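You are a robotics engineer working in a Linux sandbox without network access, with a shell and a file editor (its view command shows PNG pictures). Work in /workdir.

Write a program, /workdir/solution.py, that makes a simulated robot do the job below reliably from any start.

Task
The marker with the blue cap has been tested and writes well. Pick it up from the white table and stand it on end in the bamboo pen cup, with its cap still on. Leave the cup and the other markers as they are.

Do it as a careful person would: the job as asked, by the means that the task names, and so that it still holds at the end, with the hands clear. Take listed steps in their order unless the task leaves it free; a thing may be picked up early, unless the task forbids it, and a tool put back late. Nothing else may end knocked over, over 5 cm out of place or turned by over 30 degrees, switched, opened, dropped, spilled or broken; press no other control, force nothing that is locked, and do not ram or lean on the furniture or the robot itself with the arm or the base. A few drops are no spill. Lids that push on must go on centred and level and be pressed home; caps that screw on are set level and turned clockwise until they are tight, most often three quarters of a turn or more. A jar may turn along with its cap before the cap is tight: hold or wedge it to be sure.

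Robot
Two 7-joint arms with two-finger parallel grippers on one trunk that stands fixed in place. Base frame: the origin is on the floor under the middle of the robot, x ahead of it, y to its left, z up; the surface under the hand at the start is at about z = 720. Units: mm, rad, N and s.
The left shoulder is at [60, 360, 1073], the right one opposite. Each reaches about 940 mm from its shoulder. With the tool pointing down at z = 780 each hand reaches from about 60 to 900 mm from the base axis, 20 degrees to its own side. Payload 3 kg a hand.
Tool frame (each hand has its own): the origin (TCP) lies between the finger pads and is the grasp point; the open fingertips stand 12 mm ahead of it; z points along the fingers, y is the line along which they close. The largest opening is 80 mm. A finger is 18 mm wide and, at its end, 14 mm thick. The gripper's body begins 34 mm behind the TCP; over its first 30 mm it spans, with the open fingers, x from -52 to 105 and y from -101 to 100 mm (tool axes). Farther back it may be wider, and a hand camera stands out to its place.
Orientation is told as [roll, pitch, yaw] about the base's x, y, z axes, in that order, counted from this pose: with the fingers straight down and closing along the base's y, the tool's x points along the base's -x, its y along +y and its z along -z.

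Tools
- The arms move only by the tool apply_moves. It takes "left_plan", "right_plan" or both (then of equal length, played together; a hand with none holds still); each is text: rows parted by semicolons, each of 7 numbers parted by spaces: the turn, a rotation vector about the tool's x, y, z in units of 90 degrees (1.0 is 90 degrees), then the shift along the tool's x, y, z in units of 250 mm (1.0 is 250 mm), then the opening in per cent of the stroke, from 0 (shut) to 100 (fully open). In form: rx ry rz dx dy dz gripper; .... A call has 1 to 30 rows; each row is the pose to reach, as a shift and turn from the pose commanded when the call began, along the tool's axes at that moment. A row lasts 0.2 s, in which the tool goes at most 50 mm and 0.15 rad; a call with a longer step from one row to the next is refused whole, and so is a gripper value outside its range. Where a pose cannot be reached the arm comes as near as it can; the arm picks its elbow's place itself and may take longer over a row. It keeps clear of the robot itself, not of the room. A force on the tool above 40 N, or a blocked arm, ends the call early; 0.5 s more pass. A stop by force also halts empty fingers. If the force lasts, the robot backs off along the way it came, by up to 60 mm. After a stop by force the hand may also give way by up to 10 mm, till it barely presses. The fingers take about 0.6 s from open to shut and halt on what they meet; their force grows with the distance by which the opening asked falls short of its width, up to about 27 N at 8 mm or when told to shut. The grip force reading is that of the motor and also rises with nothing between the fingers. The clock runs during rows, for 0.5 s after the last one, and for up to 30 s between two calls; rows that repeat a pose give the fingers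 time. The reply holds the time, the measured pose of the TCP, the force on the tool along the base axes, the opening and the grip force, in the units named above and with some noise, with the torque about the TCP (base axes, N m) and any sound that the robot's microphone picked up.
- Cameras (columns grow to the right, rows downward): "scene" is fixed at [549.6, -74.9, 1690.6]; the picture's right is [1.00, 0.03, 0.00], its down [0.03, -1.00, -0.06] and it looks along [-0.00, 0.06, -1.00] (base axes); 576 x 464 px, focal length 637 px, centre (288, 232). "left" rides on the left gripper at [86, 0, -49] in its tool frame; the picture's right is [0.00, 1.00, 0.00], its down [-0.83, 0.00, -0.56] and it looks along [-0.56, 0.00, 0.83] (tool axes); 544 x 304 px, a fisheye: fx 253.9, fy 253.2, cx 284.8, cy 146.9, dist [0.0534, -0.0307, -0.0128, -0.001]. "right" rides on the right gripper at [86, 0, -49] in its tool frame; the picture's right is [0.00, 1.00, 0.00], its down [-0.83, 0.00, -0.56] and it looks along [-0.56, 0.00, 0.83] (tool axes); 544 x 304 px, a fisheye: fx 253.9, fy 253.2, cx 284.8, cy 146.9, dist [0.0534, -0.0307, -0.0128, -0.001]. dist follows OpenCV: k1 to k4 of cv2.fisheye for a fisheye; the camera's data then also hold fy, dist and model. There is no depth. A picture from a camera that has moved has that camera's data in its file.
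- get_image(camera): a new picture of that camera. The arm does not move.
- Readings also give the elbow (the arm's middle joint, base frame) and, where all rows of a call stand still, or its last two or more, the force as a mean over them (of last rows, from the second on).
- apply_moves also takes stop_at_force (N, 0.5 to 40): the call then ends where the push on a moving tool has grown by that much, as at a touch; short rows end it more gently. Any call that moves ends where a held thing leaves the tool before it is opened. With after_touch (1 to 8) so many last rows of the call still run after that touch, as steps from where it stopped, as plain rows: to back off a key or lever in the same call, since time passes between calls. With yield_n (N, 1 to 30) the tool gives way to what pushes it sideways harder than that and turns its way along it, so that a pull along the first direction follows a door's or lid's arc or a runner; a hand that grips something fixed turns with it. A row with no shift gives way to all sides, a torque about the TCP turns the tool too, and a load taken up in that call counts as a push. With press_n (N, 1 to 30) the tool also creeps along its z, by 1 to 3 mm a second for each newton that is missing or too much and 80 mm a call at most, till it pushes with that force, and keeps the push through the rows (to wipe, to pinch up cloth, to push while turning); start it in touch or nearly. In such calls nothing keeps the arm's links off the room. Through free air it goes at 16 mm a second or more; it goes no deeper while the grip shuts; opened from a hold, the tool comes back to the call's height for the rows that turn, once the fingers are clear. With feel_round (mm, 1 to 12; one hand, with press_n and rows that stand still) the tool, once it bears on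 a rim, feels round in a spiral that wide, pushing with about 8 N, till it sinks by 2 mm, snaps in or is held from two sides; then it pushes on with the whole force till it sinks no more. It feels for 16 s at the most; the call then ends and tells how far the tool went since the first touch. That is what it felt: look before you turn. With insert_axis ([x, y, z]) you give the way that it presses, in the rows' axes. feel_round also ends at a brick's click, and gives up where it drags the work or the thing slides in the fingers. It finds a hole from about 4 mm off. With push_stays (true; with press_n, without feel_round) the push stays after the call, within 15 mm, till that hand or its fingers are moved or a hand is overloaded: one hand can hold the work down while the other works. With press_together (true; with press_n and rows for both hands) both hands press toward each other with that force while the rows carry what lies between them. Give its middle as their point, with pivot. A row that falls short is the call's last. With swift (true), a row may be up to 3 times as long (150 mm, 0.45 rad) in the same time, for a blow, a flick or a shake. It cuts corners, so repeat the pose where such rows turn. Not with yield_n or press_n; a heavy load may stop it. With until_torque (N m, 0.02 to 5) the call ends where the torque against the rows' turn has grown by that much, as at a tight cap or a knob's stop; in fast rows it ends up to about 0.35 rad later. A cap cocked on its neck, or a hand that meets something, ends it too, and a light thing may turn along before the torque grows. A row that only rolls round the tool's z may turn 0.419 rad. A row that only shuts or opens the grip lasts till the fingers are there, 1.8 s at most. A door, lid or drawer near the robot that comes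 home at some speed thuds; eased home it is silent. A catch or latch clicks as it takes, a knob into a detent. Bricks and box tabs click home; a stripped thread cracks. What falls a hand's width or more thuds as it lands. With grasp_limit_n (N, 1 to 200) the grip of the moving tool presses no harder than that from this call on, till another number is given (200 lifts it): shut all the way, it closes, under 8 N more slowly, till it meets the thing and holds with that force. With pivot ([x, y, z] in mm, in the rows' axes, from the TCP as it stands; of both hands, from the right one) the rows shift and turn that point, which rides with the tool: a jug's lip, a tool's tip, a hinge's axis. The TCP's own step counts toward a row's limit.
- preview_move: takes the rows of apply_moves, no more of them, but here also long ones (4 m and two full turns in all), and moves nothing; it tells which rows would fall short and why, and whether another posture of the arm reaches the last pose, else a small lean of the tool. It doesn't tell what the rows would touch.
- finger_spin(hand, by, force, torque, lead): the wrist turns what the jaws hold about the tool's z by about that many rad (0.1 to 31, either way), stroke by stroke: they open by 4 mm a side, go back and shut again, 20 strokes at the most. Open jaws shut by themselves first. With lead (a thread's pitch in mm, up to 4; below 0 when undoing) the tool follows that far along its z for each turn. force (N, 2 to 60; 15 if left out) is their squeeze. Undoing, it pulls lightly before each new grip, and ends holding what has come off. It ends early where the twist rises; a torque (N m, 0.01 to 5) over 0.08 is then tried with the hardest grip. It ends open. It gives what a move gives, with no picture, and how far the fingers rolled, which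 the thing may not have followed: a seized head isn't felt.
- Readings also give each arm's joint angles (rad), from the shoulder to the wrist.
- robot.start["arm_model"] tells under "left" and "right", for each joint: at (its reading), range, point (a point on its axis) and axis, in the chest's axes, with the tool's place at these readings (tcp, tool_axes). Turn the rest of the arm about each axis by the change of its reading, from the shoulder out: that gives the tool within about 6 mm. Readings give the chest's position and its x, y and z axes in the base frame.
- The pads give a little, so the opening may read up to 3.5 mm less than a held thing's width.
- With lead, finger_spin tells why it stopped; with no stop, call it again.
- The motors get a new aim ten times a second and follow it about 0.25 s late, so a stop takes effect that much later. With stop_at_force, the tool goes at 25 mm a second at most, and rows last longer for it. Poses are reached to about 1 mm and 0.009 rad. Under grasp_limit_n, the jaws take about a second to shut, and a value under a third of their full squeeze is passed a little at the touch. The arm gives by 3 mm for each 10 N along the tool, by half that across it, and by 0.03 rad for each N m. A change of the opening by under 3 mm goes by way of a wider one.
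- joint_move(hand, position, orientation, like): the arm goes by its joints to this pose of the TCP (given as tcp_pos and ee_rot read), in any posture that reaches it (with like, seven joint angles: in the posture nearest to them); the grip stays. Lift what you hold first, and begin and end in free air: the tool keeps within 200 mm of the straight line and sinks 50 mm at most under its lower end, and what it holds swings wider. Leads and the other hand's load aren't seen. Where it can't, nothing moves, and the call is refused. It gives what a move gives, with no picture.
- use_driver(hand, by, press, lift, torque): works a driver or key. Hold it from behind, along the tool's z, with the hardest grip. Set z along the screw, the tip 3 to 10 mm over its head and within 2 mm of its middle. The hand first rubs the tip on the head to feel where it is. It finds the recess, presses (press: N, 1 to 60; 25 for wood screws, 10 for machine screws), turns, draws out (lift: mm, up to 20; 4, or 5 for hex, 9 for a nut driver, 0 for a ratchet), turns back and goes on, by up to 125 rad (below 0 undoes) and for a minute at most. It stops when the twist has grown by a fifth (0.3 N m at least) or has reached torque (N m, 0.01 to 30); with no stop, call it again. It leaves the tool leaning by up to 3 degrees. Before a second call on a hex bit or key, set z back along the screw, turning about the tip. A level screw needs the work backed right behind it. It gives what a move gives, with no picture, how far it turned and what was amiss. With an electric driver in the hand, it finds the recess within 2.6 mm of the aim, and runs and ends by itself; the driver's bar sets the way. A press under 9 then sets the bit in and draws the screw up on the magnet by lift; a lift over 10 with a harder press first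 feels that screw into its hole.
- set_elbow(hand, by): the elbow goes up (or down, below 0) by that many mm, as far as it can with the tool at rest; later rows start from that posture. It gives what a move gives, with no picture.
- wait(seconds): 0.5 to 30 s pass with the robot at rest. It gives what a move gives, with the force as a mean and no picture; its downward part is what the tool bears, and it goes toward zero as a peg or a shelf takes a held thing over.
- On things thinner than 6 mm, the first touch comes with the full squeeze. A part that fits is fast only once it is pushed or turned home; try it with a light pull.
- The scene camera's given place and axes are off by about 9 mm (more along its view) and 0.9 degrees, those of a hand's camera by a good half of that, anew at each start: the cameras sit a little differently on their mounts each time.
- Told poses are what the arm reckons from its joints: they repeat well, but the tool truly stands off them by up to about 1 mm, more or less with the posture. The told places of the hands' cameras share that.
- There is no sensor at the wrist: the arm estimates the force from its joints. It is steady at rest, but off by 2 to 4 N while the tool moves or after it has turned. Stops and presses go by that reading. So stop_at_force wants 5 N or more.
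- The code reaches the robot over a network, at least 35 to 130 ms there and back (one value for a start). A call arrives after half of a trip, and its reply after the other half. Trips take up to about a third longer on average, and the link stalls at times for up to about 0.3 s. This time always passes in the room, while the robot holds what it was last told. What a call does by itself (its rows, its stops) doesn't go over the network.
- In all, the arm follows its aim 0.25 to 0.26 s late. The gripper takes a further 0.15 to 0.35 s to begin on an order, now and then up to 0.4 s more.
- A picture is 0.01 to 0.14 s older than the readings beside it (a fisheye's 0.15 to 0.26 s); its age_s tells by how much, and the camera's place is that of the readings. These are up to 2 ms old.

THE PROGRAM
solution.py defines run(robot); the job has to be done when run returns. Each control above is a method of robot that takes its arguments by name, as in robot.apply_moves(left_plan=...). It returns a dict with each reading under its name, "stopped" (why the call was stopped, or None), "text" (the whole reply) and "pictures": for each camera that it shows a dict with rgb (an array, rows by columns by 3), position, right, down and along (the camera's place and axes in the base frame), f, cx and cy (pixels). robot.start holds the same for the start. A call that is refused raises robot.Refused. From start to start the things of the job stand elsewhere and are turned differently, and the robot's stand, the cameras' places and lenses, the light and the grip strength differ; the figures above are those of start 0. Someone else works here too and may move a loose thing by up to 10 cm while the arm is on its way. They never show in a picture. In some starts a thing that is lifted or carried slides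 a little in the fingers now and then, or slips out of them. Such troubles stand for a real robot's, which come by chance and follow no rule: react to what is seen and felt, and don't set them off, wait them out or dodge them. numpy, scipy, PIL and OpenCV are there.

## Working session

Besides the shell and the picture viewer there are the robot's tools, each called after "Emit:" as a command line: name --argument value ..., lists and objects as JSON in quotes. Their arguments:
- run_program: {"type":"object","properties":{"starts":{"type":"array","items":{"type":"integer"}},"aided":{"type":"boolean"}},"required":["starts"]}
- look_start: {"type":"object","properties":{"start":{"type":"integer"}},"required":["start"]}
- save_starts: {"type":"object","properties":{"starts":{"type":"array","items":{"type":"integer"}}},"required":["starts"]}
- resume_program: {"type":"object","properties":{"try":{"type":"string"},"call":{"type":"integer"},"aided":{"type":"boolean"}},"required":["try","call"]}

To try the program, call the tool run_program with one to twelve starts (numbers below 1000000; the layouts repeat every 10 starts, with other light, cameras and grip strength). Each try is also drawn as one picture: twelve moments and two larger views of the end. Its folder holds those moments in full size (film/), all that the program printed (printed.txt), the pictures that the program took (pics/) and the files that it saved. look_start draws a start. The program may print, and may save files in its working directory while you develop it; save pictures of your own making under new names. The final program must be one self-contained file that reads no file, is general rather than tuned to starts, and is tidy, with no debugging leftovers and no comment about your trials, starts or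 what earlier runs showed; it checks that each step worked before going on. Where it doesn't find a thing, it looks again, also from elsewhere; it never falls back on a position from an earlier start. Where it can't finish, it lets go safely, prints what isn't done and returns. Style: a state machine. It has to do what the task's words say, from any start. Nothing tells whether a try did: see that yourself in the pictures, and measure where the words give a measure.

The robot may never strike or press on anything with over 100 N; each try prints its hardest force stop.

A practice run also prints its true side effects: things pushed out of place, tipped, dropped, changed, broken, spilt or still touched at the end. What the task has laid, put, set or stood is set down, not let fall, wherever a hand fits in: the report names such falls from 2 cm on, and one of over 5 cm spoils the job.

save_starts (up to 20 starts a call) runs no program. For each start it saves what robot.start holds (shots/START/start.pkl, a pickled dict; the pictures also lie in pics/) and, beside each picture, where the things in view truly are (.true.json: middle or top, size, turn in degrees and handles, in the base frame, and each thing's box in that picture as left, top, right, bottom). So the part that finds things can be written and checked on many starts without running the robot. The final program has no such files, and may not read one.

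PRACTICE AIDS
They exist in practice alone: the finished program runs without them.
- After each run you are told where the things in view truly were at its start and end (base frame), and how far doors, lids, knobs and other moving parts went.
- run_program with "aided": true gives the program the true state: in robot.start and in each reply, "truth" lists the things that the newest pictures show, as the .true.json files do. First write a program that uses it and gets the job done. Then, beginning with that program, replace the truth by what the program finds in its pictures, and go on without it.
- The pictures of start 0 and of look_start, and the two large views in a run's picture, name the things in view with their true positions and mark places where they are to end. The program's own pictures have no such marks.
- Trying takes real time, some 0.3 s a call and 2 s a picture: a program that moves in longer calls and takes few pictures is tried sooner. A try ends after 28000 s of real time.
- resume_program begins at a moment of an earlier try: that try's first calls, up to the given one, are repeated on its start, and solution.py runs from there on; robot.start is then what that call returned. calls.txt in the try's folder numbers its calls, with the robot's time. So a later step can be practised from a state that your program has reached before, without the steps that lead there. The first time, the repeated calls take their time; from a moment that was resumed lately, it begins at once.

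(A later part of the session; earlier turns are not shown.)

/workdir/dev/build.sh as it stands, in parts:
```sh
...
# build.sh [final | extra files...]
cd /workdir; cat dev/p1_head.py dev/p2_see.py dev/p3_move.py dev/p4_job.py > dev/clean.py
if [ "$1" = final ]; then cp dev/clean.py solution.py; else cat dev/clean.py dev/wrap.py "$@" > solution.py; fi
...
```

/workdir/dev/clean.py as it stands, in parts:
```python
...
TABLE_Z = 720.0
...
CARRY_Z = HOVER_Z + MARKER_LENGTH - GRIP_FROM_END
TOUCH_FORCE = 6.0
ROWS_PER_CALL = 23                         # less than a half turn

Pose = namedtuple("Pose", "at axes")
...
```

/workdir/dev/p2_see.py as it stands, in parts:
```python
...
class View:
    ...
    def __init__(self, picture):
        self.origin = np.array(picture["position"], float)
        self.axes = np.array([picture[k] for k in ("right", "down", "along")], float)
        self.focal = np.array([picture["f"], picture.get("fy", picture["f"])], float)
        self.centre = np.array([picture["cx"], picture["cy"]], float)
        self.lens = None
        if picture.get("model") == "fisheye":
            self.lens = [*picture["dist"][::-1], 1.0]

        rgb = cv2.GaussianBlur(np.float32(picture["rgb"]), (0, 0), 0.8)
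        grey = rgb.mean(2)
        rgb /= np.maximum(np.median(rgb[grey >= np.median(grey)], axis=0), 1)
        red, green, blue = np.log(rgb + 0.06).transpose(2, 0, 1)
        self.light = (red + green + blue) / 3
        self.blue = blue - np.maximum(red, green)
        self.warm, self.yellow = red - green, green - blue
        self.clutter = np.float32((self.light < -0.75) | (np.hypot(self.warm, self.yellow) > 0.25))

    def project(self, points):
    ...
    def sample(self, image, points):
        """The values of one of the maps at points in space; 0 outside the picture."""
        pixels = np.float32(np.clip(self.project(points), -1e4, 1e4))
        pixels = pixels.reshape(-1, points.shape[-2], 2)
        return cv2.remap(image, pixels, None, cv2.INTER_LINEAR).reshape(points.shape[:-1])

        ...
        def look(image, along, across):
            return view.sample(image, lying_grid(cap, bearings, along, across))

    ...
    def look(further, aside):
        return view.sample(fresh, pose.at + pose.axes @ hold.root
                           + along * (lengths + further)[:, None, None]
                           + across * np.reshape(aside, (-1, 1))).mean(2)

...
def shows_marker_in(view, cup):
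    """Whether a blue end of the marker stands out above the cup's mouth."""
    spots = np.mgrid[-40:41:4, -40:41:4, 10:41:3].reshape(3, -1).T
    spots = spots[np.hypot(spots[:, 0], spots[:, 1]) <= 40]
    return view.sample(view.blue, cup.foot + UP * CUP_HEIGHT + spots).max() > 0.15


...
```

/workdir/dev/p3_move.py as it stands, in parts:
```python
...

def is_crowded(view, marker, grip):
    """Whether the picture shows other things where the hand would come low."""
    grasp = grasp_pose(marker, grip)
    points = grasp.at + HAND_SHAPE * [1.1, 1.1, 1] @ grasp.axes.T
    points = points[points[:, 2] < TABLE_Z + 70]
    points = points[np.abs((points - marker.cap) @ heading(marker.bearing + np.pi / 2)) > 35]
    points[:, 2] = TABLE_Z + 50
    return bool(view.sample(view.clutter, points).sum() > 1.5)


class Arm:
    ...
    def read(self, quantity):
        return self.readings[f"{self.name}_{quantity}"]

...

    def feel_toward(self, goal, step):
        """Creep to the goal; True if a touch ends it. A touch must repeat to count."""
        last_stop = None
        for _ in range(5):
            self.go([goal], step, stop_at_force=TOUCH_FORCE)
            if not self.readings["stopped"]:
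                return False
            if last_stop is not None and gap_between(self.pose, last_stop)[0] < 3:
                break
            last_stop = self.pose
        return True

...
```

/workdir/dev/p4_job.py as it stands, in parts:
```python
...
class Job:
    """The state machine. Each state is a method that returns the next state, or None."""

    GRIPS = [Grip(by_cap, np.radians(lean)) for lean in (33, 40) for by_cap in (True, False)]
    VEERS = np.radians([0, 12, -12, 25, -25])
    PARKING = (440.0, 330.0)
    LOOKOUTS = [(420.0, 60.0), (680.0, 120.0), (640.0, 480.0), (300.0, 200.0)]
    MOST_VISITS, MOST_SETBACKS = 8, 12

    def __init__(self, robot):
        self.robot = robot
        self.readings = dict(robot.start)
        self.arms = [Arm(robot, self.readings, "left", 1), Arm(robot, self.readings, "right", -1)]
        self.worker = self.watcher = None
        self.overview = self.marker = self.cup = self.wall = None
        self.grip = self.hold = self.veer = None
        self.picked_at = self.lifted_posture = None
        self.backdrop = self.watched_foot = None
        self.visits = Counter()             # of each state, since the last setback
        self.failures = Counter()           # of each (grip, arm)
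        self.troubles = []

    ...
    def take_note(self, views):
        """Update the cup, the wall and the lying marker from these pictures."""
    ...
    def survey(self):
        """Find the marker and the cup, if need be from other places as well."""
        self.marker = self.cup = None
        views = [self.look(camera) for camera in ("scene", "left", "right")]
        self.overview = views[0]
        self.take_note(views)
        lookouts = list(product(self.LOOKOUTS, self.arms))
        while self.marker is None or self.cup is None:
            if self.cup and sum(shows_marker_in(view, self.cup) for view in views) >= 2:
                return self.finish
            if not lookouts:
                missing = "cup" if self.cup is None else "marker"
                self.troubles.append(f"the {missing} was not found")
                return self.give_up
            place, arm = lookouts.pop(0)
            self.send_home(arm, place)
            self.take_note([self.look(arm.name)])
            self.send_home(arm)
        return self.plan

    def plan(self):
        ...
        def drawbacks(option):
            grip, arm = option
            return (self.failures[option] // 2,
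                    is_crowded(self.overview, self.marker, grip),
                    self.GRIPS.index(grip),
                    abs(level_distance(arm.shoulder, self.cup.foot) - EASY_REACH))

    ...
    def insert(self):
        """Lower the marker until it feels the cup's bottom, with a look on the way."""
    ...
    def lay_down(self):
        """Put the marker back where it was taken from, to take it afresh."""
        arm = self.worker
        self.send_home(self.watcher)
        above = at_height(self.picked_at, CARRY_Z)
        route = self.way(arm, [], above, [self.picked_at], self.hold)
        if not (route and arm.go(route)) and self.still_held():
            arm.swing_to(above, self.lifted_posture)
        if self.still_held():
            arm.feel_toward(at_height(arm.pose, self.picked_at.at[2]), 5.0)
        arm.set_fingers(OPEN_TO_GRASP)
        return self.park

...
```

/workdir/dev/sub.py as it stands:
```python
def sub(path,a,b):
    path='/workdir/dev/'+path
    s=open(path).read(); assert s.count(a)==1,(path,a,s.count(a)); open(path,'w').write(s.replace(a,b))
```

```bash
cd /workdir/dev; cat > /tmp/e.py <<'E'
import sys; sys.path.insert(0,'/workdir/dev')
from sub import sub
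sub('p2_see.py','''        self.clutter = np.float32((self.light < -0.75) | (np.hypot(self.warm, self.yellow) > 0.25))
''','''        not_table = (self.light < -0.75) | (np.hypot(self.warm, self.yellow) > 0.25)
        self.clutter = cv2.dilate(np.float32(not_table), np.ones((7, 7)))
''')
sub('p3_move.py','''def is_crowded(view, marker, grip):
    """Whether the picture shows other things where the hand would come low."""''','''def is_crowded(views, marker, grip):
    """Whether the pictures agree that something stands where the hand would come low."""''')
sub('p3_move.py','''    points[:, 2] = TABLE_Z + 50
    return bool(view.sample(view.clutter, points).sum() > 1.5)
''','''    points[:, 2] = TABLE_Z + 45
    taken = [view.sample(view.clutter, points) > 0.5 for view in views]
    return bool(np.all(taken, axis=0).any())
''')
sub('p3_move.py','''    def feel_toward(self, goal, step):''','''    def feel_toward(self, goal, step, force=TOUCH_FORCE):''')
sub('p3_move.py','''stop_at_force=TOUCH_FORCE)''','''stop_at_force=force)''')
sub('p1_head.py','''TOUCH_FORCE = 6.0
''','''TOUCH_FORCE = 6.0
LEVELLING_FORCE = 14.0                     # turns a drooping marker between the fingers
''')
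sub('p4_job.py','''self.picked_at.at[2]), 5.0)''','''self.picked_at.at[2]), 4.0, LEVELLING_FORCE)''')
sub('p4_job.py','''for lean in (33, 40) for by_cap in (True, False)]''','''for by_cap in (True, False) for lean in (33, 40)]''')
sub('p4_job.py','''        self.overview = self.marker = self.cup = self.wall = None
''','''        self.overviews = []
        self.marker = self.cup = self.wall = None
''')
sub('p4_job.py','''        views = [self.look(camera) for camera in ("scene", "left", "right")]
        self.overview = views[0]
        self.take_note(views)
''','''        self.overviews = [self.look(camera) for camera in ("scene", "left", "right")]
        self.take_note(self.overviews)
''')
sub('p4_job.py','''shows_marker_in(view, self.cup) for view in views) >= 2''','''shows_marker_in(view, self.cup) for view in self.overviews) >= 2''')
sub('p4_job.py','''is_crowded(self.overview, ''','''is_crowded(self.overviews, ''')
E
python3 /tmp/e.py; ./build.sh final; awk 'length>100{print FILENAME": "FNR": "length}' clean.py; python3 - <<'E'
import ast,re
src=open('/workdir/solution.py').read(); t=ast.parse(src)
names=[n.name for n in ast.walk(t) if isinstance(n,(ast.FunctionDef,ast.ClassDef))]+[n.id for n in ast.walk(t) if isinstance(n,ast.Name) and isinstance(n.ctx,ast.Store)]+[n.attr for n in ast.walk(t) if isinstance(n,ast.Attribute) and isinstance(n.ctx,ast.Store)]
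print([n for n in set(names) if len(re.findall(r'\b'+n+r'\b',src))<2])
E
sed -n '/^class Job/,$p' /workdir/solution.py | sed -n '1,135p'
```

```text
892 solution.py
[]
class Job:
    """The state machine. Each state is a method that returns the next state, or None."""

    GRIPS = [Grip(by_cap, np.radians(lean)) for by_cap in (True, False) for lean in (33, 40)]
    VEERS = np.radians([0, 12, -12, 25, -25])
    PARKING = (440.0, 330.0)
    LOOKOUTS = [(420.0, 60.0), (680.0, 120.0), (640.0, 480.0), (300.0, 200.0)]
    MOST_VISITS, MOST_SETBACKS = 8, 12

    def __init__(self, robot):
        self.robot = robot
        self.readings = dict(robot.start)
        self.arms = [Arm(robot, self.readings, "left", 1), Arm(robot, self.readings, "right", -1)]
        self.worker = self.watcher = None
        self.overviews = []
        self.marker = self.cup = self.wall = None
        self.grip = self.hold = self.veer = None
        self.picked_at = self.lifted_posture = None
        self.backdrop = self.watched_foot = None
        self.visits = Counter()             # of each state, since the last setback
        self.failures = Counter()           # of each (grip, arm)
        self.troubles = []

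    def run(self):
        state = self.park
        while state is not None:
            self.visits[state] += 1
            if self.visits[state] > self.MOST_VISITS:
                state = self.setback(f"no progress in step '{state.__name__}'")
            try:
                state = state()
            except self.robot.Refused as refusal:
                giving_up = state == self.give_up
                state = self.report if giving_up else self.setback(f"refused: {refusal}")

    # -- helpers

    def look(self, camera):
        return View(self.robot.get_image(camera=camera)["pictures"][camera])

    def setback(self, trouble, weight=1):
        """Note what went wrong, and start again with an empty hand.

        The weight is how much it counts against the present grip and arm.
        """
        print("Setback:", trouble)
        self.troubles.append(trouble)
        self.failures[self.grip, self.worker] += weight
        self.visits.clear()
        if len(self.troubles) > self.MOST_SETBACKS:
            return self.give_up
        return self.lay_down if self.still_held() else self.park

    def still_held(self):
        self.readings.update(self.robot.wait(seconds=0.5))
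        return self.worker is not None and self.worker.is_holding()

    def carry_along(self, poses, step=40.0):
        """Move the held marker; None if all went well, or else the state to go on with."""
        arrived = self.worker.go(poses, step)
        if not self.worker.is_holding() or not (arrived or self.still_held()):
            return self.setback("the marker slipped out of the fingers", 0)
        return None if arrived else self.setback("the hand with the marker did not arrive")

    def take_note(self, views):
        """Update the cup, the wall and the lying marker from these pictures."""
        self.cup = merged([self.cup, *(find_cup(view) for view in views)])
        if self.cup is not None and self.wall is None:
            walls = filter(None, (find_wall(view, self.cup) for view in views))
            self.wall = min(walls, key=lambda wall: wall.distance - wall.normal @ self.cup.foot,
                            default=None)
        markers = [marker for marker in map(find_marker, views) if marker is not None]
        self.marker = min(markers, key=lambda marker: marker.spread, default=self.marker)

    def is_clear(self, poses, hold=None):
        """Where no wall was seen, nothing beyond the cup is taken to be free."""
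        wall = self.wall or Wall(heading(0.0), 0.0)
        free = wall.normal @ self.cup.foot + CUP_RADIUS + 18
        return is_clear(poses, self.cup, Wall(wall.normal, max(wall.distance, free)), hold)

    def way(self, arm, before, goal, after, hold=None):
        """A route from the last of before (or from here) to goal that also allows after."""
        if self.is_clear([goal, *after]):
            for route in routes(before[-1] if before else arm.pose, goal):
                if self.is_clear(route, hold) and arm.reaches([*before, *route, *after]):
                    return route
        return None

    def way_to_cup(self, arm, before, hold):
        """(veer, route) for taking the held marker all the way into the cup; or None."""
        for veer in arm.side * self.VEERS:
            stage, *onward = stations(arm, self.cup, hold, veer)
            route = self.way(arm, before, stage, onward, hold)
            if route:
                return veer, route
        return None

    def stations(self):
        return stations(self.worker, self.cup, self.hold, self.veer)

    def choose_veer(self):
        """Keep the hand's direction, or else take the nearest one that reaches into the cup."""
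        for veer in sorted(self.VEERS, key=lambda veer: abs(veer - self.veer)):
            _, _, hover, mouth, bottom = stations(self.worker, self.cup, self.hold, veer)
            if (self.is_clear([hover, mouth, shifted(bottom, UP * 20)])
                    and self.worker.reaches([hover, mouth, bottom])):
                self.veer = veer
                return True
        return False

    def send_home(self, arm, place=PARKING):
        """Raise the hand, then take it fingers down to a place high over the table."""
        goal = Pose(np.array([place[0], arm.side * place[1], TABLE_Z + 360]), FINGERS_DOWN)
        pose = arm.pose
        if pose.at[2] < CARRY_Z + 40:
            up = shifted(pose, UP * 45 - 20 * pose.axes[:, 2])
            back = shifted(up, -50 * pose.axes[:, 2])
            ways = [[up, at_height(over, max(z, over.at[2]))]
                    for z in (CARRY_Z + 50, CARRY_Z - 50) for over in (back, up)]
            arm.go(next(filter(arm.reaches, ways), [up]))
        arm.asked_opening = STROKE
        twists = np.subtract(arm.read("joint angles"), arm.home_joints)[[2, 4, 6]]
        if not (np.abs(twists).max() > 0.6 and arm.swing_to(goal, arm.home_joints)):
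            arm.go(next(filter(arm.reaches, routes(arm.pose, goal)), [arm.pose]))

    def post_watcher(self):
        """Bring the free hand's camera level with the cup, to see it from the side."""
        arm = self.watcher
        for bearing, distance, lean in ((65, 215, 40), (55, 240, 35), (45, 270, 30), (65, 330, 30)):
            bearing = -arm.side * np.radians(bearing)
            place = self.cup.foot - heading(bearing) * distance + [-25, 0, 215]
            route = self.way(arm, [], Pose(place, leaning(bearing, np.radians(lean))), [])
            if route and arm.go(route):
                return True
        return False
```

Emit:
run_program --starts '[300,301,302,303,304,305,306,307,308,309,48215,731906]'

```text
start 300: the program ran to its end; ended at 65 s after 51 calls; force stops 0; side effects: none; picture: runs/017_start300/film.png
truly, at the start (base frame, mm): marker middle [534.0, 0.0, 728.0], turned -90.0 degrees; pen cup middle [735.0, -34.0, 773.0], turned 11.0 degrees; refill pot cap middle [505.0, -225.0, 772.0], turned -2.0 degrees; refill pot cap middle [510.0, -305.0, 772.0], turned -16.0 degrees; ink refill pot middle [505.0, -225.0, 748.0], turned -2.0 degrees; ink refill pot middle [510.0, -305.0, 748.0], turned -16.0 degrees; refill pot cap middle [500.0, -385.0, 772.0], turned -32.0 degrees; marker middle [647.0, -267.0, 728.0], turned -30.0 degrees; marker cap middle [619.0, -315.0, 729.0], turned -30.0 degrees; ink refill pot middle [500.0, -385.0, 748.0], turned -32.0 degrees; marker cap middle [479.0, 0.0, 729.0], turned -90.0 degrees; ruler middle [488.0, 290.0, 721.0], turned -88.0 degrees
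truly, at the end (base frame, mm): marker middle [736.0, -30.0, 795.0], turned 58.0 degrees; pen cup middle [735.0, -34.0, 773.0], turned 11.0 degrees; marker cap middle [736.0, -30.0, 850.0], turned 58.0 degrees; refill pot cap middle [505.0, -225.0, 772.0], turned -2.0 degrees; marker middle [647.0, -267.0, 728.0], turned -30.0 degrees; refill pot cap middle [510.0, -305.0, 772.0], turned -16.0 degrees; marker cap middle [619.0, -315.0, 729.0], turned -30.0 degrees; ink refill pot middle [505.0, -225.0, 748.0], turned -2.0 degrees; ink refill pot middle [510.0, -305.0, 748.0], turned -16.0 degrees; refill pot cap middle [500.0, -385.0, 772.0], turned -32.0 degrees; ink refill pot middle [500.0, -385.0, 748.0], turned -32.0 degrees; paper strip middle [731.0, 276.0, 724.0], its own corners [[582.0, 322.0, 720.0], [583.0, 229.0, 738.0], [880.0, 232.0, 733.0], [879.0, 326.0, 720.0]], 100% lying open; ruler middle [488.0, 290.0, 721.0], turned -88.0 degrees; marker cap middle [556.0, 438.0, 729.0], turned -70.0 degrees; marker middle [608.0, 457.0, 728.0], turned -70.0 degrees
The blue marker stands in the pen cup.

start 301: the program ran to its end; ended at 64 s after 54 calls; force stops 0; side effects: none; picture: runs/017_start301/film.png
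truly, at the start (base frame, mm): marker middle [534.0, 50.0, 728.0], turned -90.0 degrees; pen cup middle [716.0, 171.0, 773.0], turned -113.0 degrees; refill pot cap middle [505.0, -175.0, 772.0], turned -2.0 degrees; refill pot cap middle [510.0, -255.0, 772.0], turned -16.0 degrees; ink refill pot middle [505.0, -175.0, 748.0], turned -2.0 degrees; marker middle [647.0, -217.0, 728.0], turned -30.0 degrees; ink refill pot middle [510.0, -255.0, 748.0], turned -16.0 degrees; refill pot cap middle [500.0, -335.0, 772.0], turned -32.0 degrees; marker cap middle [619.0, -265.0, 729.0], turned -30.0 degrees; ink refill pot middle [500.0, -335.0, 748.0], turned -32.0 degrees; ruler middle [488.0, 340.0, 721.0], turned -88.0 degrees; marker cap middle [479.0, 50.0, 729.0], turned -90.0 degrees; marker cap middle [556.0, 489.0, 729.0], turned -70.0 degrees
truly, at the end (base frame, mm): marker middle [717.0, 171.0, 795.0], turned 123.0 degrees; pen cup middle [716.0, 171.0, 773.0], turned -113.0 degrees; marker cap middle [717.0, 171.0, 850.0], turned 123.0 degrees; ruler middle [488.0, 340.0, 721.0], turned -88.0 degrees; marker cap middle [556.0, 489.0, 729.0], turned -70.0 degrees; paper strip middle [731.0, 326.0, 724.0], its own corners [[582.0, 372.0, 720.0], [583.0, 279.0, 738.0], [880.0, 282.0, 733.0], [879.0, 376.0, 720.0]], 100% lying open; marker middle [608.0, 508.0, 728.0], turned -70.0 degrees; marker cap middle [649.0, 550.0, 729.0], turned -90.0 degrees; marker middle [704.0, 550.0, 728.0], turned -90.0 degrees; refill pot cap middle [505.0, -175.0, 772.0], turned -2.0 degrees; marker cap middle [541.0, 618.0, 732.0], turned 2.0 degrees; ink refill pot middle [505.0, -175.0, 748.0], turned -2.0 degrees; marker middle [647.0, -217.0, 728.0], turned -30.0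 degrees; marker middle [508.0, 667.0, 731.0], turned -2.0 degrees; tray of untested markers middle [525.0, 670.0, 727.0], turned -90.0 degrees; refill pot cap middle [510.0, -255.0, 772.0], turned -16.0 degrees
The blue marker stands in the pen cup.

start 302: the program ran to its end; ended at 66 s after 51 calls; force stops 0; side effects: none; picture: runs/017_start302/film.png
truly, at the start (base frame, mm): marker middle [534.0, -50.0, 728.0], turned -90.0 degrees; pen cup middle [717.0, -104.0, 773.0], turned 22.0 degrees; refill pot cap middle [505.0, -275.0, 772.0], turned -2.0 degrees; refill pot cap middle [510.0, -355.0, 772.0], turned -16.0 degrees; refill pot cap middle [500.0, -435.0, 772.0], turned -32.0 degrees; ink refill pot middle [505.0, -275.0, 748.0], turned -2.0 degrees; ink refill pot middle [510.0, -355.0, 748.0], turned -16.0 degrees; marker middle [647.0, -317.0, 728.0], turned -30.0 degrees; marker cap middle [619.0, -365.0, 729.0], turned -30.0 degrees; ruler middle [488.0, 240.0, 721.0], turned -88.0 degrees; ink refill pot middle [500.0, -435.0, 748.0], turned -32.0 degrees; marker cap middle [479.0, -50.0, 729.0], turned -90.0 degrees
truly, at the end (base frame, mm): marker middle [717.0, -105.0, 795.0], turned 53.0 degrees; pen cup middle [717.0, -104.0, 773.0], turned 22.0 degrees; refill pot cap middle [505.0, -275.0, 772.0], turned -2.0 degrees; refill pot cap middle [510.0, -355.0, 772.0], turned -16.0 degrees; marker cap middle [717.0, -105.0, 850.0], turned 53.0 degrees; marker middle [647.0, -317.0, 728.0], turned -30.0 degrees; marker cap middle [619.0, -365.0, 729.0], turned -30.0 degrees; ink refill pot middle [505.0, -275.0, 748.0], turned -2.0 degrees; ink refill pot middle [510.0, -355.0, 748.0], turned -16.0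 degrees; refill pot cap middle [500.0, -435.0, 772.0], turned -32.0 degrees; ink refill pot middle [500.0, -435.0, 748.0], turned -32.0 degrees; paper strip middle [731.0, 226.0, 724.0], its own corners [[582.0, 272.0, 720.0], [583.0, 179.0, 738.0], [880.0, 182.0, 733.0], [879.0, 276.0, 720.0]], 100% lying open; ruler middle [488.0, 240.0, 721.0], turned -88.0 degrees; marker cap middle [556.0, 388.0, 729.0], turned -70.0 degrees
The blue marker stands in the pen cup.

start 303: the program ran to its end; ended at 66 s after 50 calls; force stops 0; side effects: none; picture: runs/017_start303/film.png
truly, at the start (base frame, mm): marker middle [534.0, -50.0, 728.0], turned -90.0 degrees; pen cup middle [752.0, 41.0, 773.0], turned -124.0 degrees; refill pot cap middle [505.0, -275.0, 772.0], turned -2.0 degrees; refill pot cap middle [510.0, -355.0, 772.0], turned -16.0 degrees; refill pot cap middle [500.0, -435.0, 772.0], turned -32.0 degrees; ink refill pot middle [505.0, -275.0, 748.0], turned -2.0 degrees; ink refill pot middle [510.0, -355.0, 748.0], turned -16.0 degrees; marker cap middle [619.0, -365.0, 729.0], turned -30.0 degrees; marker middle [647.0, -317.0, 728.0], turned -30.0 degrees; ink refill pot middle [500.0, -435.0, 748.0], turned -32.0 degrees; ruler middle [488.0, 240.0, 721.0], turned -88.0 degrees; marker cap middle [556.0, 389.0, 729.0], turned -70.0 degrees; marker middle [608.0, 408.0, 728.0], turned -70.0 degrees
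truly, at the end (base frame, mm): marker middle [754.0, 42.0, 795.0], turned 122.0 degrees; pen cup middle [752.0, 41.0, 773.0], turned -123.0 degrees; marker cap middle [754.0, 42.0, 850.0], turned 122.0 degrees; paper strip middle [731.0, 226.0, 724.0], its own corners [[582.0, 272.0, 720.0], [583.0, 179.0, 738.0], [880.0, 182.0, 733.0], [879.0, 276.0, 720.0]], 100% lying open; ruler middle [488.0, 240.0, 721.0], turned -88.0 degrees; marker cap middle [556.0, 389.0, 729.0], turned -70.0 degrees; marker middle [608.0, 408.0, 728.0], turned -70.0 degrees; marker cap middle [649.0, 450.0, 729.0], turned -90.0 degrees; marker middle [704.0, 450.0, 728.0], turned -90.0 degrees; refill pot cap middle [505.0, -275.0, 772.0], turned -2.0 degrees; marker middle [647.0, -317.0, 728.0], turned -30.0 degrees; ink refill pot middle [505.0, -275.0, 748.0], turned -2.0 degrees; marker cap middle [541.0, 518.0, 732.0], turned 2.0 degrees; edge clip middle [936.0, 308.0, 711.0], turned -90.0 degrees; refill pot cap middle [510.0, -355.0, 772.0], turned -16.0 degrees; marker cap middle [619.0, -365.0, 729.0], turned -30.0 degrees
The blue marker stands in the pen cup.

start 304: the program ran to its end; ended at 67 s after 50 calls; force stops 0; side effects: none; picture: runs/017_start304/film.png
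truly, at the start (base frame, mm): marker middle [534.0, 50.0, 728.0], turned -90.0 degrees; pen cup middle [822.0, -117.0, 773.0], turned -20.0 degrees; refill pot cap middle [510.0, -255.0, 772.0], turned -16.0 degrees; refill pot cap middle [505.0, -175.0, 772.0], turned -2.0 degrees; refill pot cap middle [500.0, -335.0, 772.0], turned -32.0 degrees; ink refill pot middle [510.0, -255.0, 748.0], turned -16.0 degrees; ink refill pot middle [505.0, -175.0, 748.0], turned -2.0 degrees; ink refill pot middle [500.0, -335.0, 748.0], turned -32.0 degrees; marker cap middle [619.0, -265.0, 729.0], turned -30.0 degrees; marker middle [647.0, -217.0, 728.0], turned -30.0 degrees; ruler middle [488.0, 340.0, 721.0], turned -88.0 degrees; paper strip middle [731.0, 326.0, 724.0], its own corners [[582.0, 372.0, 720.0], [583.0, 279.0, 738.0], [880.0, 282.0, 733.0], [879.0, 376.0, 720.0]], 100% lying open; marker cap middle [479.0, 50.0, 729.0], turned -90.0 degrees; marker cap middle [556.0, 488.0, 729.0], turned -70.0 degrees
truly, at the end (base frame, mm): marker middle [817.0, -115.0, 795.0], turned 64.0 degrees; pen cup middle [822.0, -117.0, 773.0], turned -20.0 degrees; marker cap middle [817.0, -115.0, 850.0], turned 64.0 degrees; marker cap middle [619.0, -265.0, 729.0], turned -30.0 degrees; marker middle [647.0, -217.0, 728.0], turned -30.0 degrees; refill pot cap middle [510.0, -255.0, 772.0], turned -16.0 degrees; refill pot cap middle [500.0, -335.0, 772.0], turned -32.0 degrees; ink refill pot middle [510.0, -255.0, 748.0], turned -16.0 degrees; ink refill pot middle [500.0, -335.0, 748.0], turned -32.0 degrees; refill pot cap middle [505.0, -175.0, 772.0], turned -2.0 degrees; ink refill pot middle [505.0, -175.0, 748.0], turned -2.0 degrees; paper strip middle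 [731.0, 326.0, 724.0], its own corners [[582.0, 372.0, 720.0], [583.0, 279.0, 738.0], [880.0, 282.0, 733.0], [879.0, 376.0, 720.0]], 100% lying open
The blue marker stands in the pen cup.

start 305: the program ran to its end; ended at 61 s after 50 calls; force stops 0; side effects: none; picture: runs/017_start305/film.png
truly, at the start (base frame, mm): marker middle [534.0, 0.0, 728.0], turned -90.0 degrees; pen cup middle [893.0, -9.0, 773.0], turned -101.0 degrees; refill pot cap middle [505.0, -225.0, 772.0], turned -2.0 degrees; refill pot cap middle [510.0, -305.0, 772.0], turned -16.0 degrees; refill pot cap middle [500.0, -385.0, 772.0], turned -32.0 degrees; ink refill pot middle [505.0, -225.0, 748.0], turned -2.0 degrees; ink refill pot middle [510.0, -305.0, 748.0], turned -16.0 degrees; ink refill pot middle [500.0, -385.0, 748.0], turned -32.0 degrees; ruler middle [488.0, 290.0, 721.0], turned -88.0 degrees; marker cap middle [619.0, -315.0, 729.0], turned -30.0 degrees; marker middle [647.0, -267.0, 728.0], turned -30.0 degrees; paper strip middle [731.0, 276.0, 724.0], its own corners [[582.0, 322.0, 720.0], [583.0, 229.0, 738.0], [880.0, 232.0, 733.0], [879.0, 326.0, 720.0]], 100% lying open; marker cap middle [479.0, 0.0, 729.0], turned -90.0 degrees
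truly, at the end (base frame, mm): marker middle [886.0, -14.0, 795.0], turned 109.0 degrees; pen cup middle [893.0, -9.0, 773.0], turned -101.0 degrees; marker cap middle [886.0, -14.0, 850.0], turned 109.0 degrees; paper strip middle [731.0, 276.0, 724.0], its own corners [[582.0, 322.0, 720.0], [583.0, 229.0, 738.0], [880.0, 232.0, 733.0], [879.0, 326.0, 720.0]], 100% lying open; edge clip middle [936.0, 358.0, 711.0], turned -90.0 degrees; marker middle [647.0, -267.0, 728.0], turned -30.0 degrees; marker cap middle [619.0, -315.0, 729.0], turned -30.0 degrees; refill pot cap middle [505.0, -225.0, 772.0], turned -2.0 degrees; ruler middle [488.0, 290.0, 721.0], turned -88.0 degrees; marker middle [704.0, 500.0, 728.0], turned -90.0 degrees; ink refill pot middle [505.0, -225.0, 748.0], turned -2.0 degrees; refill pot cap middle [510.0, -305.0, 772.0], turned -16.0 degrees; ink refill pot middle [510.0, -305.0, 748.0], turned -16.0 degrees; refill pot cap middle [500.0, -385.0, 772.0], turned -32.0 degrees
The blue marker stands in the pen cup.

start 306: the program ran to its end; ended at 65 s after 55 calls; force stops 0; side effects: none; picture: runs/017_start306/film.png
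truly, at the start (base frame, mm): marker middle [584.0, 50.0, 728.0], turned -90.0 degrees; pen cup middle [817.0, -26.0, 773.0], turned -111.0 degrees; refill pot cap middle [555.0, -175.0, 772.0], turned -2.0 degrees; refill pot cap middle [560.0, -255.0, 772.0], turned -16.0 degrees; ink refill pot middle [555.0, -175.0, 748.0], turned -2.0 degrees; refill pot cap middle [550.0, -335.0, 772.0], turned -32.0 degrees; ink refill pot middle [560.0, -255.0, 748.0], turned -16.0 degrees; marker cap middle [529.0, 50.0, 729.0], turned -90.0 degrees; ruler middle [538.0, 340.0, 721.0], turned -88.0 degrees; ink refill pot middle [550.0, -335.0, 748.0], turned -32.0 degrees; marker cap middle [669.0, -265.0, 729.0], turned -30.0 degrees; marker middle [697.0, -217.0, 728.0], turned -30.0 degrees
truly, at the end (base frame, mm): marker middle [814.0, -21.0, 795.0], turned 65.0 degrees; pen cup middle [817.0, -26.0, 773.0], turned -111.0 degrees; marker cap middle [814.0, -21.0, 850.0], turned 65.0 degrees; marker middle [697.0, -217.0, 728.0], turned -30.0 degrees; marker cap middle [669.0, -265.0, 729.0], turned -30.0 degrees; refill pot cap middle [560.0, -255.0, 772.0], turned -16.0 degrees; refill pot cap middle [555.0, -175.0, 772.0], turned -2.0 degrees; ink refill pot middle [560.0, -255.0, 748.0], turned -16.0 degrees; ink refill pot middle [555.0, -175.0, 748.0], turned -2.0 degrees; refill pot cap middle [550.0, -335.0, 772.0], turned -32.0 degrees; ink refill pot middle [550.0, -335.0, 748.0], turned -32.0 degrees; paper strip middle [781.0, 326.0, 724.0], its own corners [[632.0, 372.0, 720.0], [633.0, 279.0, 738.0], [930.0, 282.0, 733.0], [929.0, 376.0, 720.0]], 100% lying open; ruler middle [538.0, 340.0, 721.0], turned -88.0 degrees
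The blue marker stands in the pen cup.

start 307: the program ran to its end; ended at 63 s after 51 calls; force stops 0; side effects: none; picture: runs/017_start307/film.png
truly, at the start (base frame, mm): marker middle [534.0, 50.0, 728.0], turned -90.0 degrees; pen cup middle [706.0, 142.0, 773.0], turned -13.0 degrees; refill pot cap middle [505.0, -175.0, 772.0], turned -2.0 degrees; refill pot cap middle [510.0, -255.0, 772.0], turned -16.0 degrees; ink refill pot middle [505.0, -175.0, 748.0], turned -2.0 degrees; ink refill pot middle [510.0, -255.0, 748.0], turned -16.0 degrees; refill pot cap middle [500.0, -335.0, 772.0], turned -32.0 degrees; marker middle [647.0, -217.0, 728.0], turned -30.0 degrees; marker cap middle [619.0, -265.0, 729.0], turned -30.0 degrees; ruler middle [488.0, 340.0, 721.0], turned -88.0 degrees; marker cap middle [556.0, 488.0, 729.0], turned -70.0 degrees; ink refill pot middle [500.0, -335.0, 748.0], turned -32.0 degrees; paper strip middle [731.0, 326.0, 724.0], its own corners [[582.0, 372.0, 720.0], [583.0, 279.0, 738.0], [880.0, 282.0, 733.0], [879.0, 376.0, 720.0]], 100% lying open; marker middle [608.0, 507.0, 728.0], turned -70.0 degrees; marker cap middle [649.0, 550.0, 729.0], turned -90.0 degrees; marker cap middle [479.0, 50.0, 729.0], turned -90.0 degrees
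truly, at the end (base frame, mm): marker middle [706.0, 139.0, 795.0], turned 125.0 degrees; pen cup middle [706.0, 142.0, 773.0], turned -13.0 degrees; marker cap middle [706.0, 139.0, 850.0], turned 125.0 degrees; ruler middle [488.0, 340.0, 721.0], turned -88.0 degrees; paper strip middle [731.0, 326.0, 724.0], its own corners [[582.0, 372.0, 720.0], [583.0, 279.0, 738.0], [880.0, 282.0, 733.0], [879.0, 376.0, 720.0]], 100% lying open; marker cap middle [556.0, 488.0, 729.0], turned -70.0 degrees; marker middle [608.0, 507.0, 728.0], turned -70.0 degrees; refill pot cap middle [505.0, -175.0, 772.0], turned -2.0 degrees; marker cap middle [649.0, 550.0, 729.0], turned -90.0 degrees; ink refill pot middle [505.0, -175.0, 748.0], turned -2.0 degrees; marker middle [704.0, 550.0, 728.0], turned -90.0 degrees; marker middle [647.0, -217.0, 728.0], turned -30.0 degrees; refill pot cap middle [510.0, -255.0, 772.0], turned -16.0 degrees; marker cap middle [541.0, 618.0, 732.0], turned 2.0 degrees; marker cap middle [619.0, -265.0, 729.0], turned -30.0 degrees; ink refill pot middle [510.0, -255.0, 748.0], turned -16.0 degrees
The blue marker stands in the pen cup.

start 308: the program ran to its end; ended at 62 s after 50 calls; force stops 0; side effects: none; picture: runs/017_start308/film.png
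truly, at the start (base frame, mm): marker middle [584.0, -50.0, 728.0], turned -90.0 degrees; pen cup middle [747.0, -97.0, 773.0], turned 66.0 degrees; refill pot cap middle [560.0, -355.0, 772.0], turned -16.0 degrees; ruler middle [538.0, 240.0, 721.0], turned -88.0 degrees; refill pot cap middle [550.0, -435.0, 772.0], turned -32.0 degrees; refill pot cap middle [555.0, -275.0, 772.0], turned -2.0 degrees; ink refill pot middle [560.0, -355.0, 748.0], turned -16.0 degrees; ink refill pot middle [550.0, -435.0, 748.0], turned -32.0 degrees; marker cap middle [529.0, -50.0, 729.0], turned -90.0 degrees; ink refill pot middle [555.0, -275.0, 748.0], turned -2.0 degrees; marker cap middle [669.0, -365.0, 729.0], turned -30.0 degrees; marker cap middle [606.0, 389.0, 729.0], turned -70.0 degrees; paper strip middle [781.0, 226.0, 724.0], its own corners [[632.0, 272.0, 720.0], [633.0, 179.0, 738.0], [930.0, 182.0, 733.0], [929.0, 276.0, 720.0]], 100% lying open; marker middle [697.0, -317.0, 728.0], turned -30.0 degrees
truly, at the end (base frame, mm): marker middle [749.0, -89.0, 795.0], turned 89.0 degrees; pen cup middle [747.0, -97.0, 773.0], turned 66.0 degrees; refill pot cap middle [555.0, -275.0, 772.0], turned -2.0 degrees; refill pot cap middle [560.0, -355.0, 772.0], turned -16.0 degrees; marker cap middle [749.0, -89.0, 850.0], turned 89.0 degrees; ink refill pot middle [555.0, -275.0, 748.0], turned -2.0 degrees; ink refill pot middle [560.0, -355.0, 748.0], turned -16.0 degrees; marker middle [697.0, -317.0, 728.0], turned -30.0 degrees; marker cap middle [669.0, -365.0, 729.0], turned -30.0 degrees; refill pot cap middle [550.0, -435.0, 772.0], turned -32.0 degrees; ink refill pot middle [550.0, -435.0, 748.0], turned -32.0 degrees; paper strip middle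 [781.0, 226.0, 724.0], its own corners [[632.0, 272.0, 720.0], [633.0, 179.0, 738.0], [930.0, 182.0, 733.0], [929.0, 276.0, 720.0]], 100% lying open; ruler middle [538.0, 240.0, 721.0], turned -88.0 degrees; marker cap middle [606.0, 389.0, 729.0], turned -70.0 degrees; marker middle [658.0, 408.0, 728.0], turned -70.0 degrees
The blue marker stands in the pen cup.

start 309: the program ran to its end; ended at 64 s after 50 calls; force stops 0; side effects: none; picture: runs/017_start309/film.png
truly, at the start (base frame, mm): marker middle [584.0, 0.0, 728.0], turned -90.0 degrees; pen cup middle [810.0, 56.0, 773.0], turned 59.0 degrees; refill pot cap middle [555.0, -225.0, 772.0], turned -2.0 degrees; refill pot cap middle [560.0, -305.0, 772.0], turned -16.0 degrees; refill pot cap middle [550.0, -385.0, 772.0], turned -32.0 degrees; ink refill pot middle [555.0, -225.0, 748.0], turned -2.0 degrees; ink refill pot middle [560.0, -305.0, 748.0], turned -16.0 degrees; ink refill pot middle [550.0, -385.0, 748.0], turned -32.0 degrees; marker cap middle [669.0, -315.0, 729.0], turned -30.0 degrees; marker middle [697.0, -267.0, 728.0], turned -30.0 degrees; ruler middle [538.0, 290.0, 721.0], turned -88.0 degrees; marker cap middle [529.0, 0.0, 729.0], turned -90.0 degrees; paper strip middle [781.0, 276.0, 724.0], its own corners [[632.0, 322.0, 720.0], [633.0, 229.0, 738.0], [930.0, 232.0, 733.0], [929.0, 326.0, 720.0]], 100% lying open; marker cap middle [606.0, 438.0, 729.0], turned -70.0 degrees; marker middle [658.0, 457.0, 728.0], turned -70.0 degrees
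truly, at the end (base frame, mm): marker middle [806.0, 53.0, 795.0], turned 122.0 degrees; pen cup middle [810.0, 56.0, 773.0], turned 59.0 degrees; marker cap middle [806.0, 53.0, 850.0], turned 122.0 degrees; paper strip middle [781.0, 276.0, 724.0], its own corners [[632.0, 322.0, 720.0], [633.0, 229.0, 738.0], [930.0, 232.0, 733.0], [929.0, 326.0, 720.0]], 100% lying open; ruler middle [538.0, 290.0, 721.0], turned -88.0 degrees; marker cap middle [606.0, 438.0, 729.0], turned -70.0 degrees; refill pot cap middle [555.0, -225.0, 772.0], turned -2.0 degrees; marker middle [658.0, 457.0, 728.0], turned -70.0 degrees; marker middle [697.0, -267.0, 728.0], turned -30.0 degrees; ink refill pot middle [555.0, -225.0, 748.0], turned -2.0 degrees; marker cap middle [699.0, 500.0, 729.0], turned -90.0 degrees; marker middle [754.0, 500.0, 728.0], turned -90.0 degrees; refill pot cap middle [560.0, -305.0, 772.0], turned -16.0 degrees; marker cap middle [669.0, -315.0, 729.0], turned -30.0 degrees; ink refill pot middle [560.0, -305.0, 748.0], turned -16.0 degrees; marker cap middle [591.0, 568.0, 732.0], turned 2.0 degrees
The blue marker stands in the pen cup.

start 48215: the program ran to its end; ended at 61 s after 50 calls; force stops 0; side effects: none; picture: runs/017_start48215/film.png
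truly, at the start (base frame, mm): marker middle [534.0, 0.0, 728.0], turned -90.0 degrees; pen cup middle [893.0, -9.0, 773.0], turned -101.0 degrees; refill pot cap middle [505.0, -225.0, 772.0], turned -2.0 degrees; refill pot cap middle [510.0, -305.0, 772.0], turned -16.0 degrees; ink refill pot middle [505.0, -225.0, 748.0], turned -2.0 degrees; refill pot cap middle [500.0, -385.0, 772.0], turned -32.0 degrees; ink refill pot middle [510.0, -305.0, 748.0], turned -16.0 degrees; ink refill pot middle [500.0, -385.0, 748.0], turned -32.0 degrees; marker cap middle [619.0, -315.0, 729.0], turned -30.0 degrees; ruler middle [488.0, 290.0, 721.0], turned -88.0 degrees; marker middle [647.0, -267.0, 728.0], turned -30.0 degrees; marker cap middle [479.0, 0.0, 729.0], turned -90.0 degrees
truly, at the end (base frame, mm): marker middle [885.0, -16.0, 795.0], turned 100.0 degrees; pen cup middle [893.0, -9.0, 773.0], turned -101.0 degrees; marker cap middle [885.0, -16.0, 850.0], turned 100.0 degrees; paper strip middle [731.0, 276.0, 724.0], its own corners [[582.0, 322.0, 720.0], [583.0, 229.0, 738.0], [880.0, 232.0, 733.0], [879.0, 326.0, 720.0]], 100% lying open; marker middle [647.0, -267.0, 728.0], turned -30.0 degrees; edge clip middle [936.0, 358.0, 711.0], turned -90.0 degrees; marker cap middle [619.0, -315.0, 729.0], turned -30.0 degrees; refill pot cap middle [505.0, -225.0, 772.0], turned -2.0 degrees; ruler middle [488.0, 290.0, 721.0], turned -88.0 degrees; ink refill pot middle [505.0, -225.0, 748.0], turned -2.0 degrees; marker middle [704.0, 500.0, 728.0], turned -90.0 degrees; refill pot cap middle [510.0, -305.0, 772.0], turned -16.0 degrees; ink refill pot middle [510.0, -305.0, 748.0], turned -16.0 degrees; refill pot cap middle [500.0, -385.0,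 772.0], turned -32.0 degrees
The blue marker stands in the pen cup.

start 731906: the program ran to its end; ended at 66 s after 50 calls; force stops 0; side effects: none; picture: runs/017_start731906/film.png
truly, at the start (base frame, mm): marker middle [584.0, 50.0, 728.0], turned -90.0 degrees; pen cup middle [817.0, -26.0, 773.0], turned -111.0 degrees; refill pot cap middle [560.0, -255.0, 772.0], turned -16.0 degrees; refill pot cap middle [555.0, -175.0, 772.0], turned -2.0 degrees; refill pot cap middle [550.0, -335.0, 772.0], turned -32.0 degrees; ink refill pot middle [560.0, -255.0, 748.0], turned -16.0 degrees; ink refill pot middle [555.0, -175.0, 748.0], turned -2.0 degrees; ink refill pot middle [550.0, -335.0, 748.0], turned -32.0 degrees; ruler middle [538.0, 340.0, 721.0], turned -88.0 degrees; marker cap middle [529.0, 50.0, 729.0], turned -90.0 degrees; marker cap middle [669.0, -265.0, 729.0], turned -30.0 degrees
truly, at the end (base frame, mm): marker middle [814.0, -26.0, 795.0], turned 65.0 degrees; pen cup middle [817.0, -26.0, 773.0], turned -111.0 degrees; marker cap middle [814.0, -26.0, 850.0], turned 65.0 degrees; marker middle [697.0, -217.0, 728.0], turned -30.0 degrees; marker cap middle [669.0, -265.0, 729.0], turned -30.0 degrees; refill pot cap middle [560.0, -255.0, 772.0], turned -16.0 degrees; refill pot cap middle [555.0, -175.0, 772.0], turned -2.0 degrees; ink refill pot middle [560.0, -255.0, 748.0], turned -16.0 degrees; ink refill pot middle [555.0, -175.0, 748.0], turned -2.0 degrees; paper strip middle [781.0, 326.0, 724.0], its own corners [[632.0, 372.0, 720.0], [633.0, 279.0, 738.0], [930.0, 282.0, 733.0], [929.0, 376.0, 720.0]], 100% lying open; ruler middle [538.0, 340.0, 721.0], turned -88.0 degrees
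The blue marker stands in the pen cup.
```

```bash
cd /workdir && wc -l solution.py && ls runs | tail -15 && ls runs/017_* -d | head -3 && ls $(ls -d runs/017_* | head -1)
```

```text
892 solution.py
016_start77
016_start78
016_start79
017_start300
017_start301
017_start302
017_start303
017_start304
017_start305
017_start306
017_start307
017_start308
017_start309
017_start48215
017_start731906
runs/017_start300
runs/017_start301
runs/017_start302
calls.txt
film
film.png
pics
printed.txt
solution.py
```

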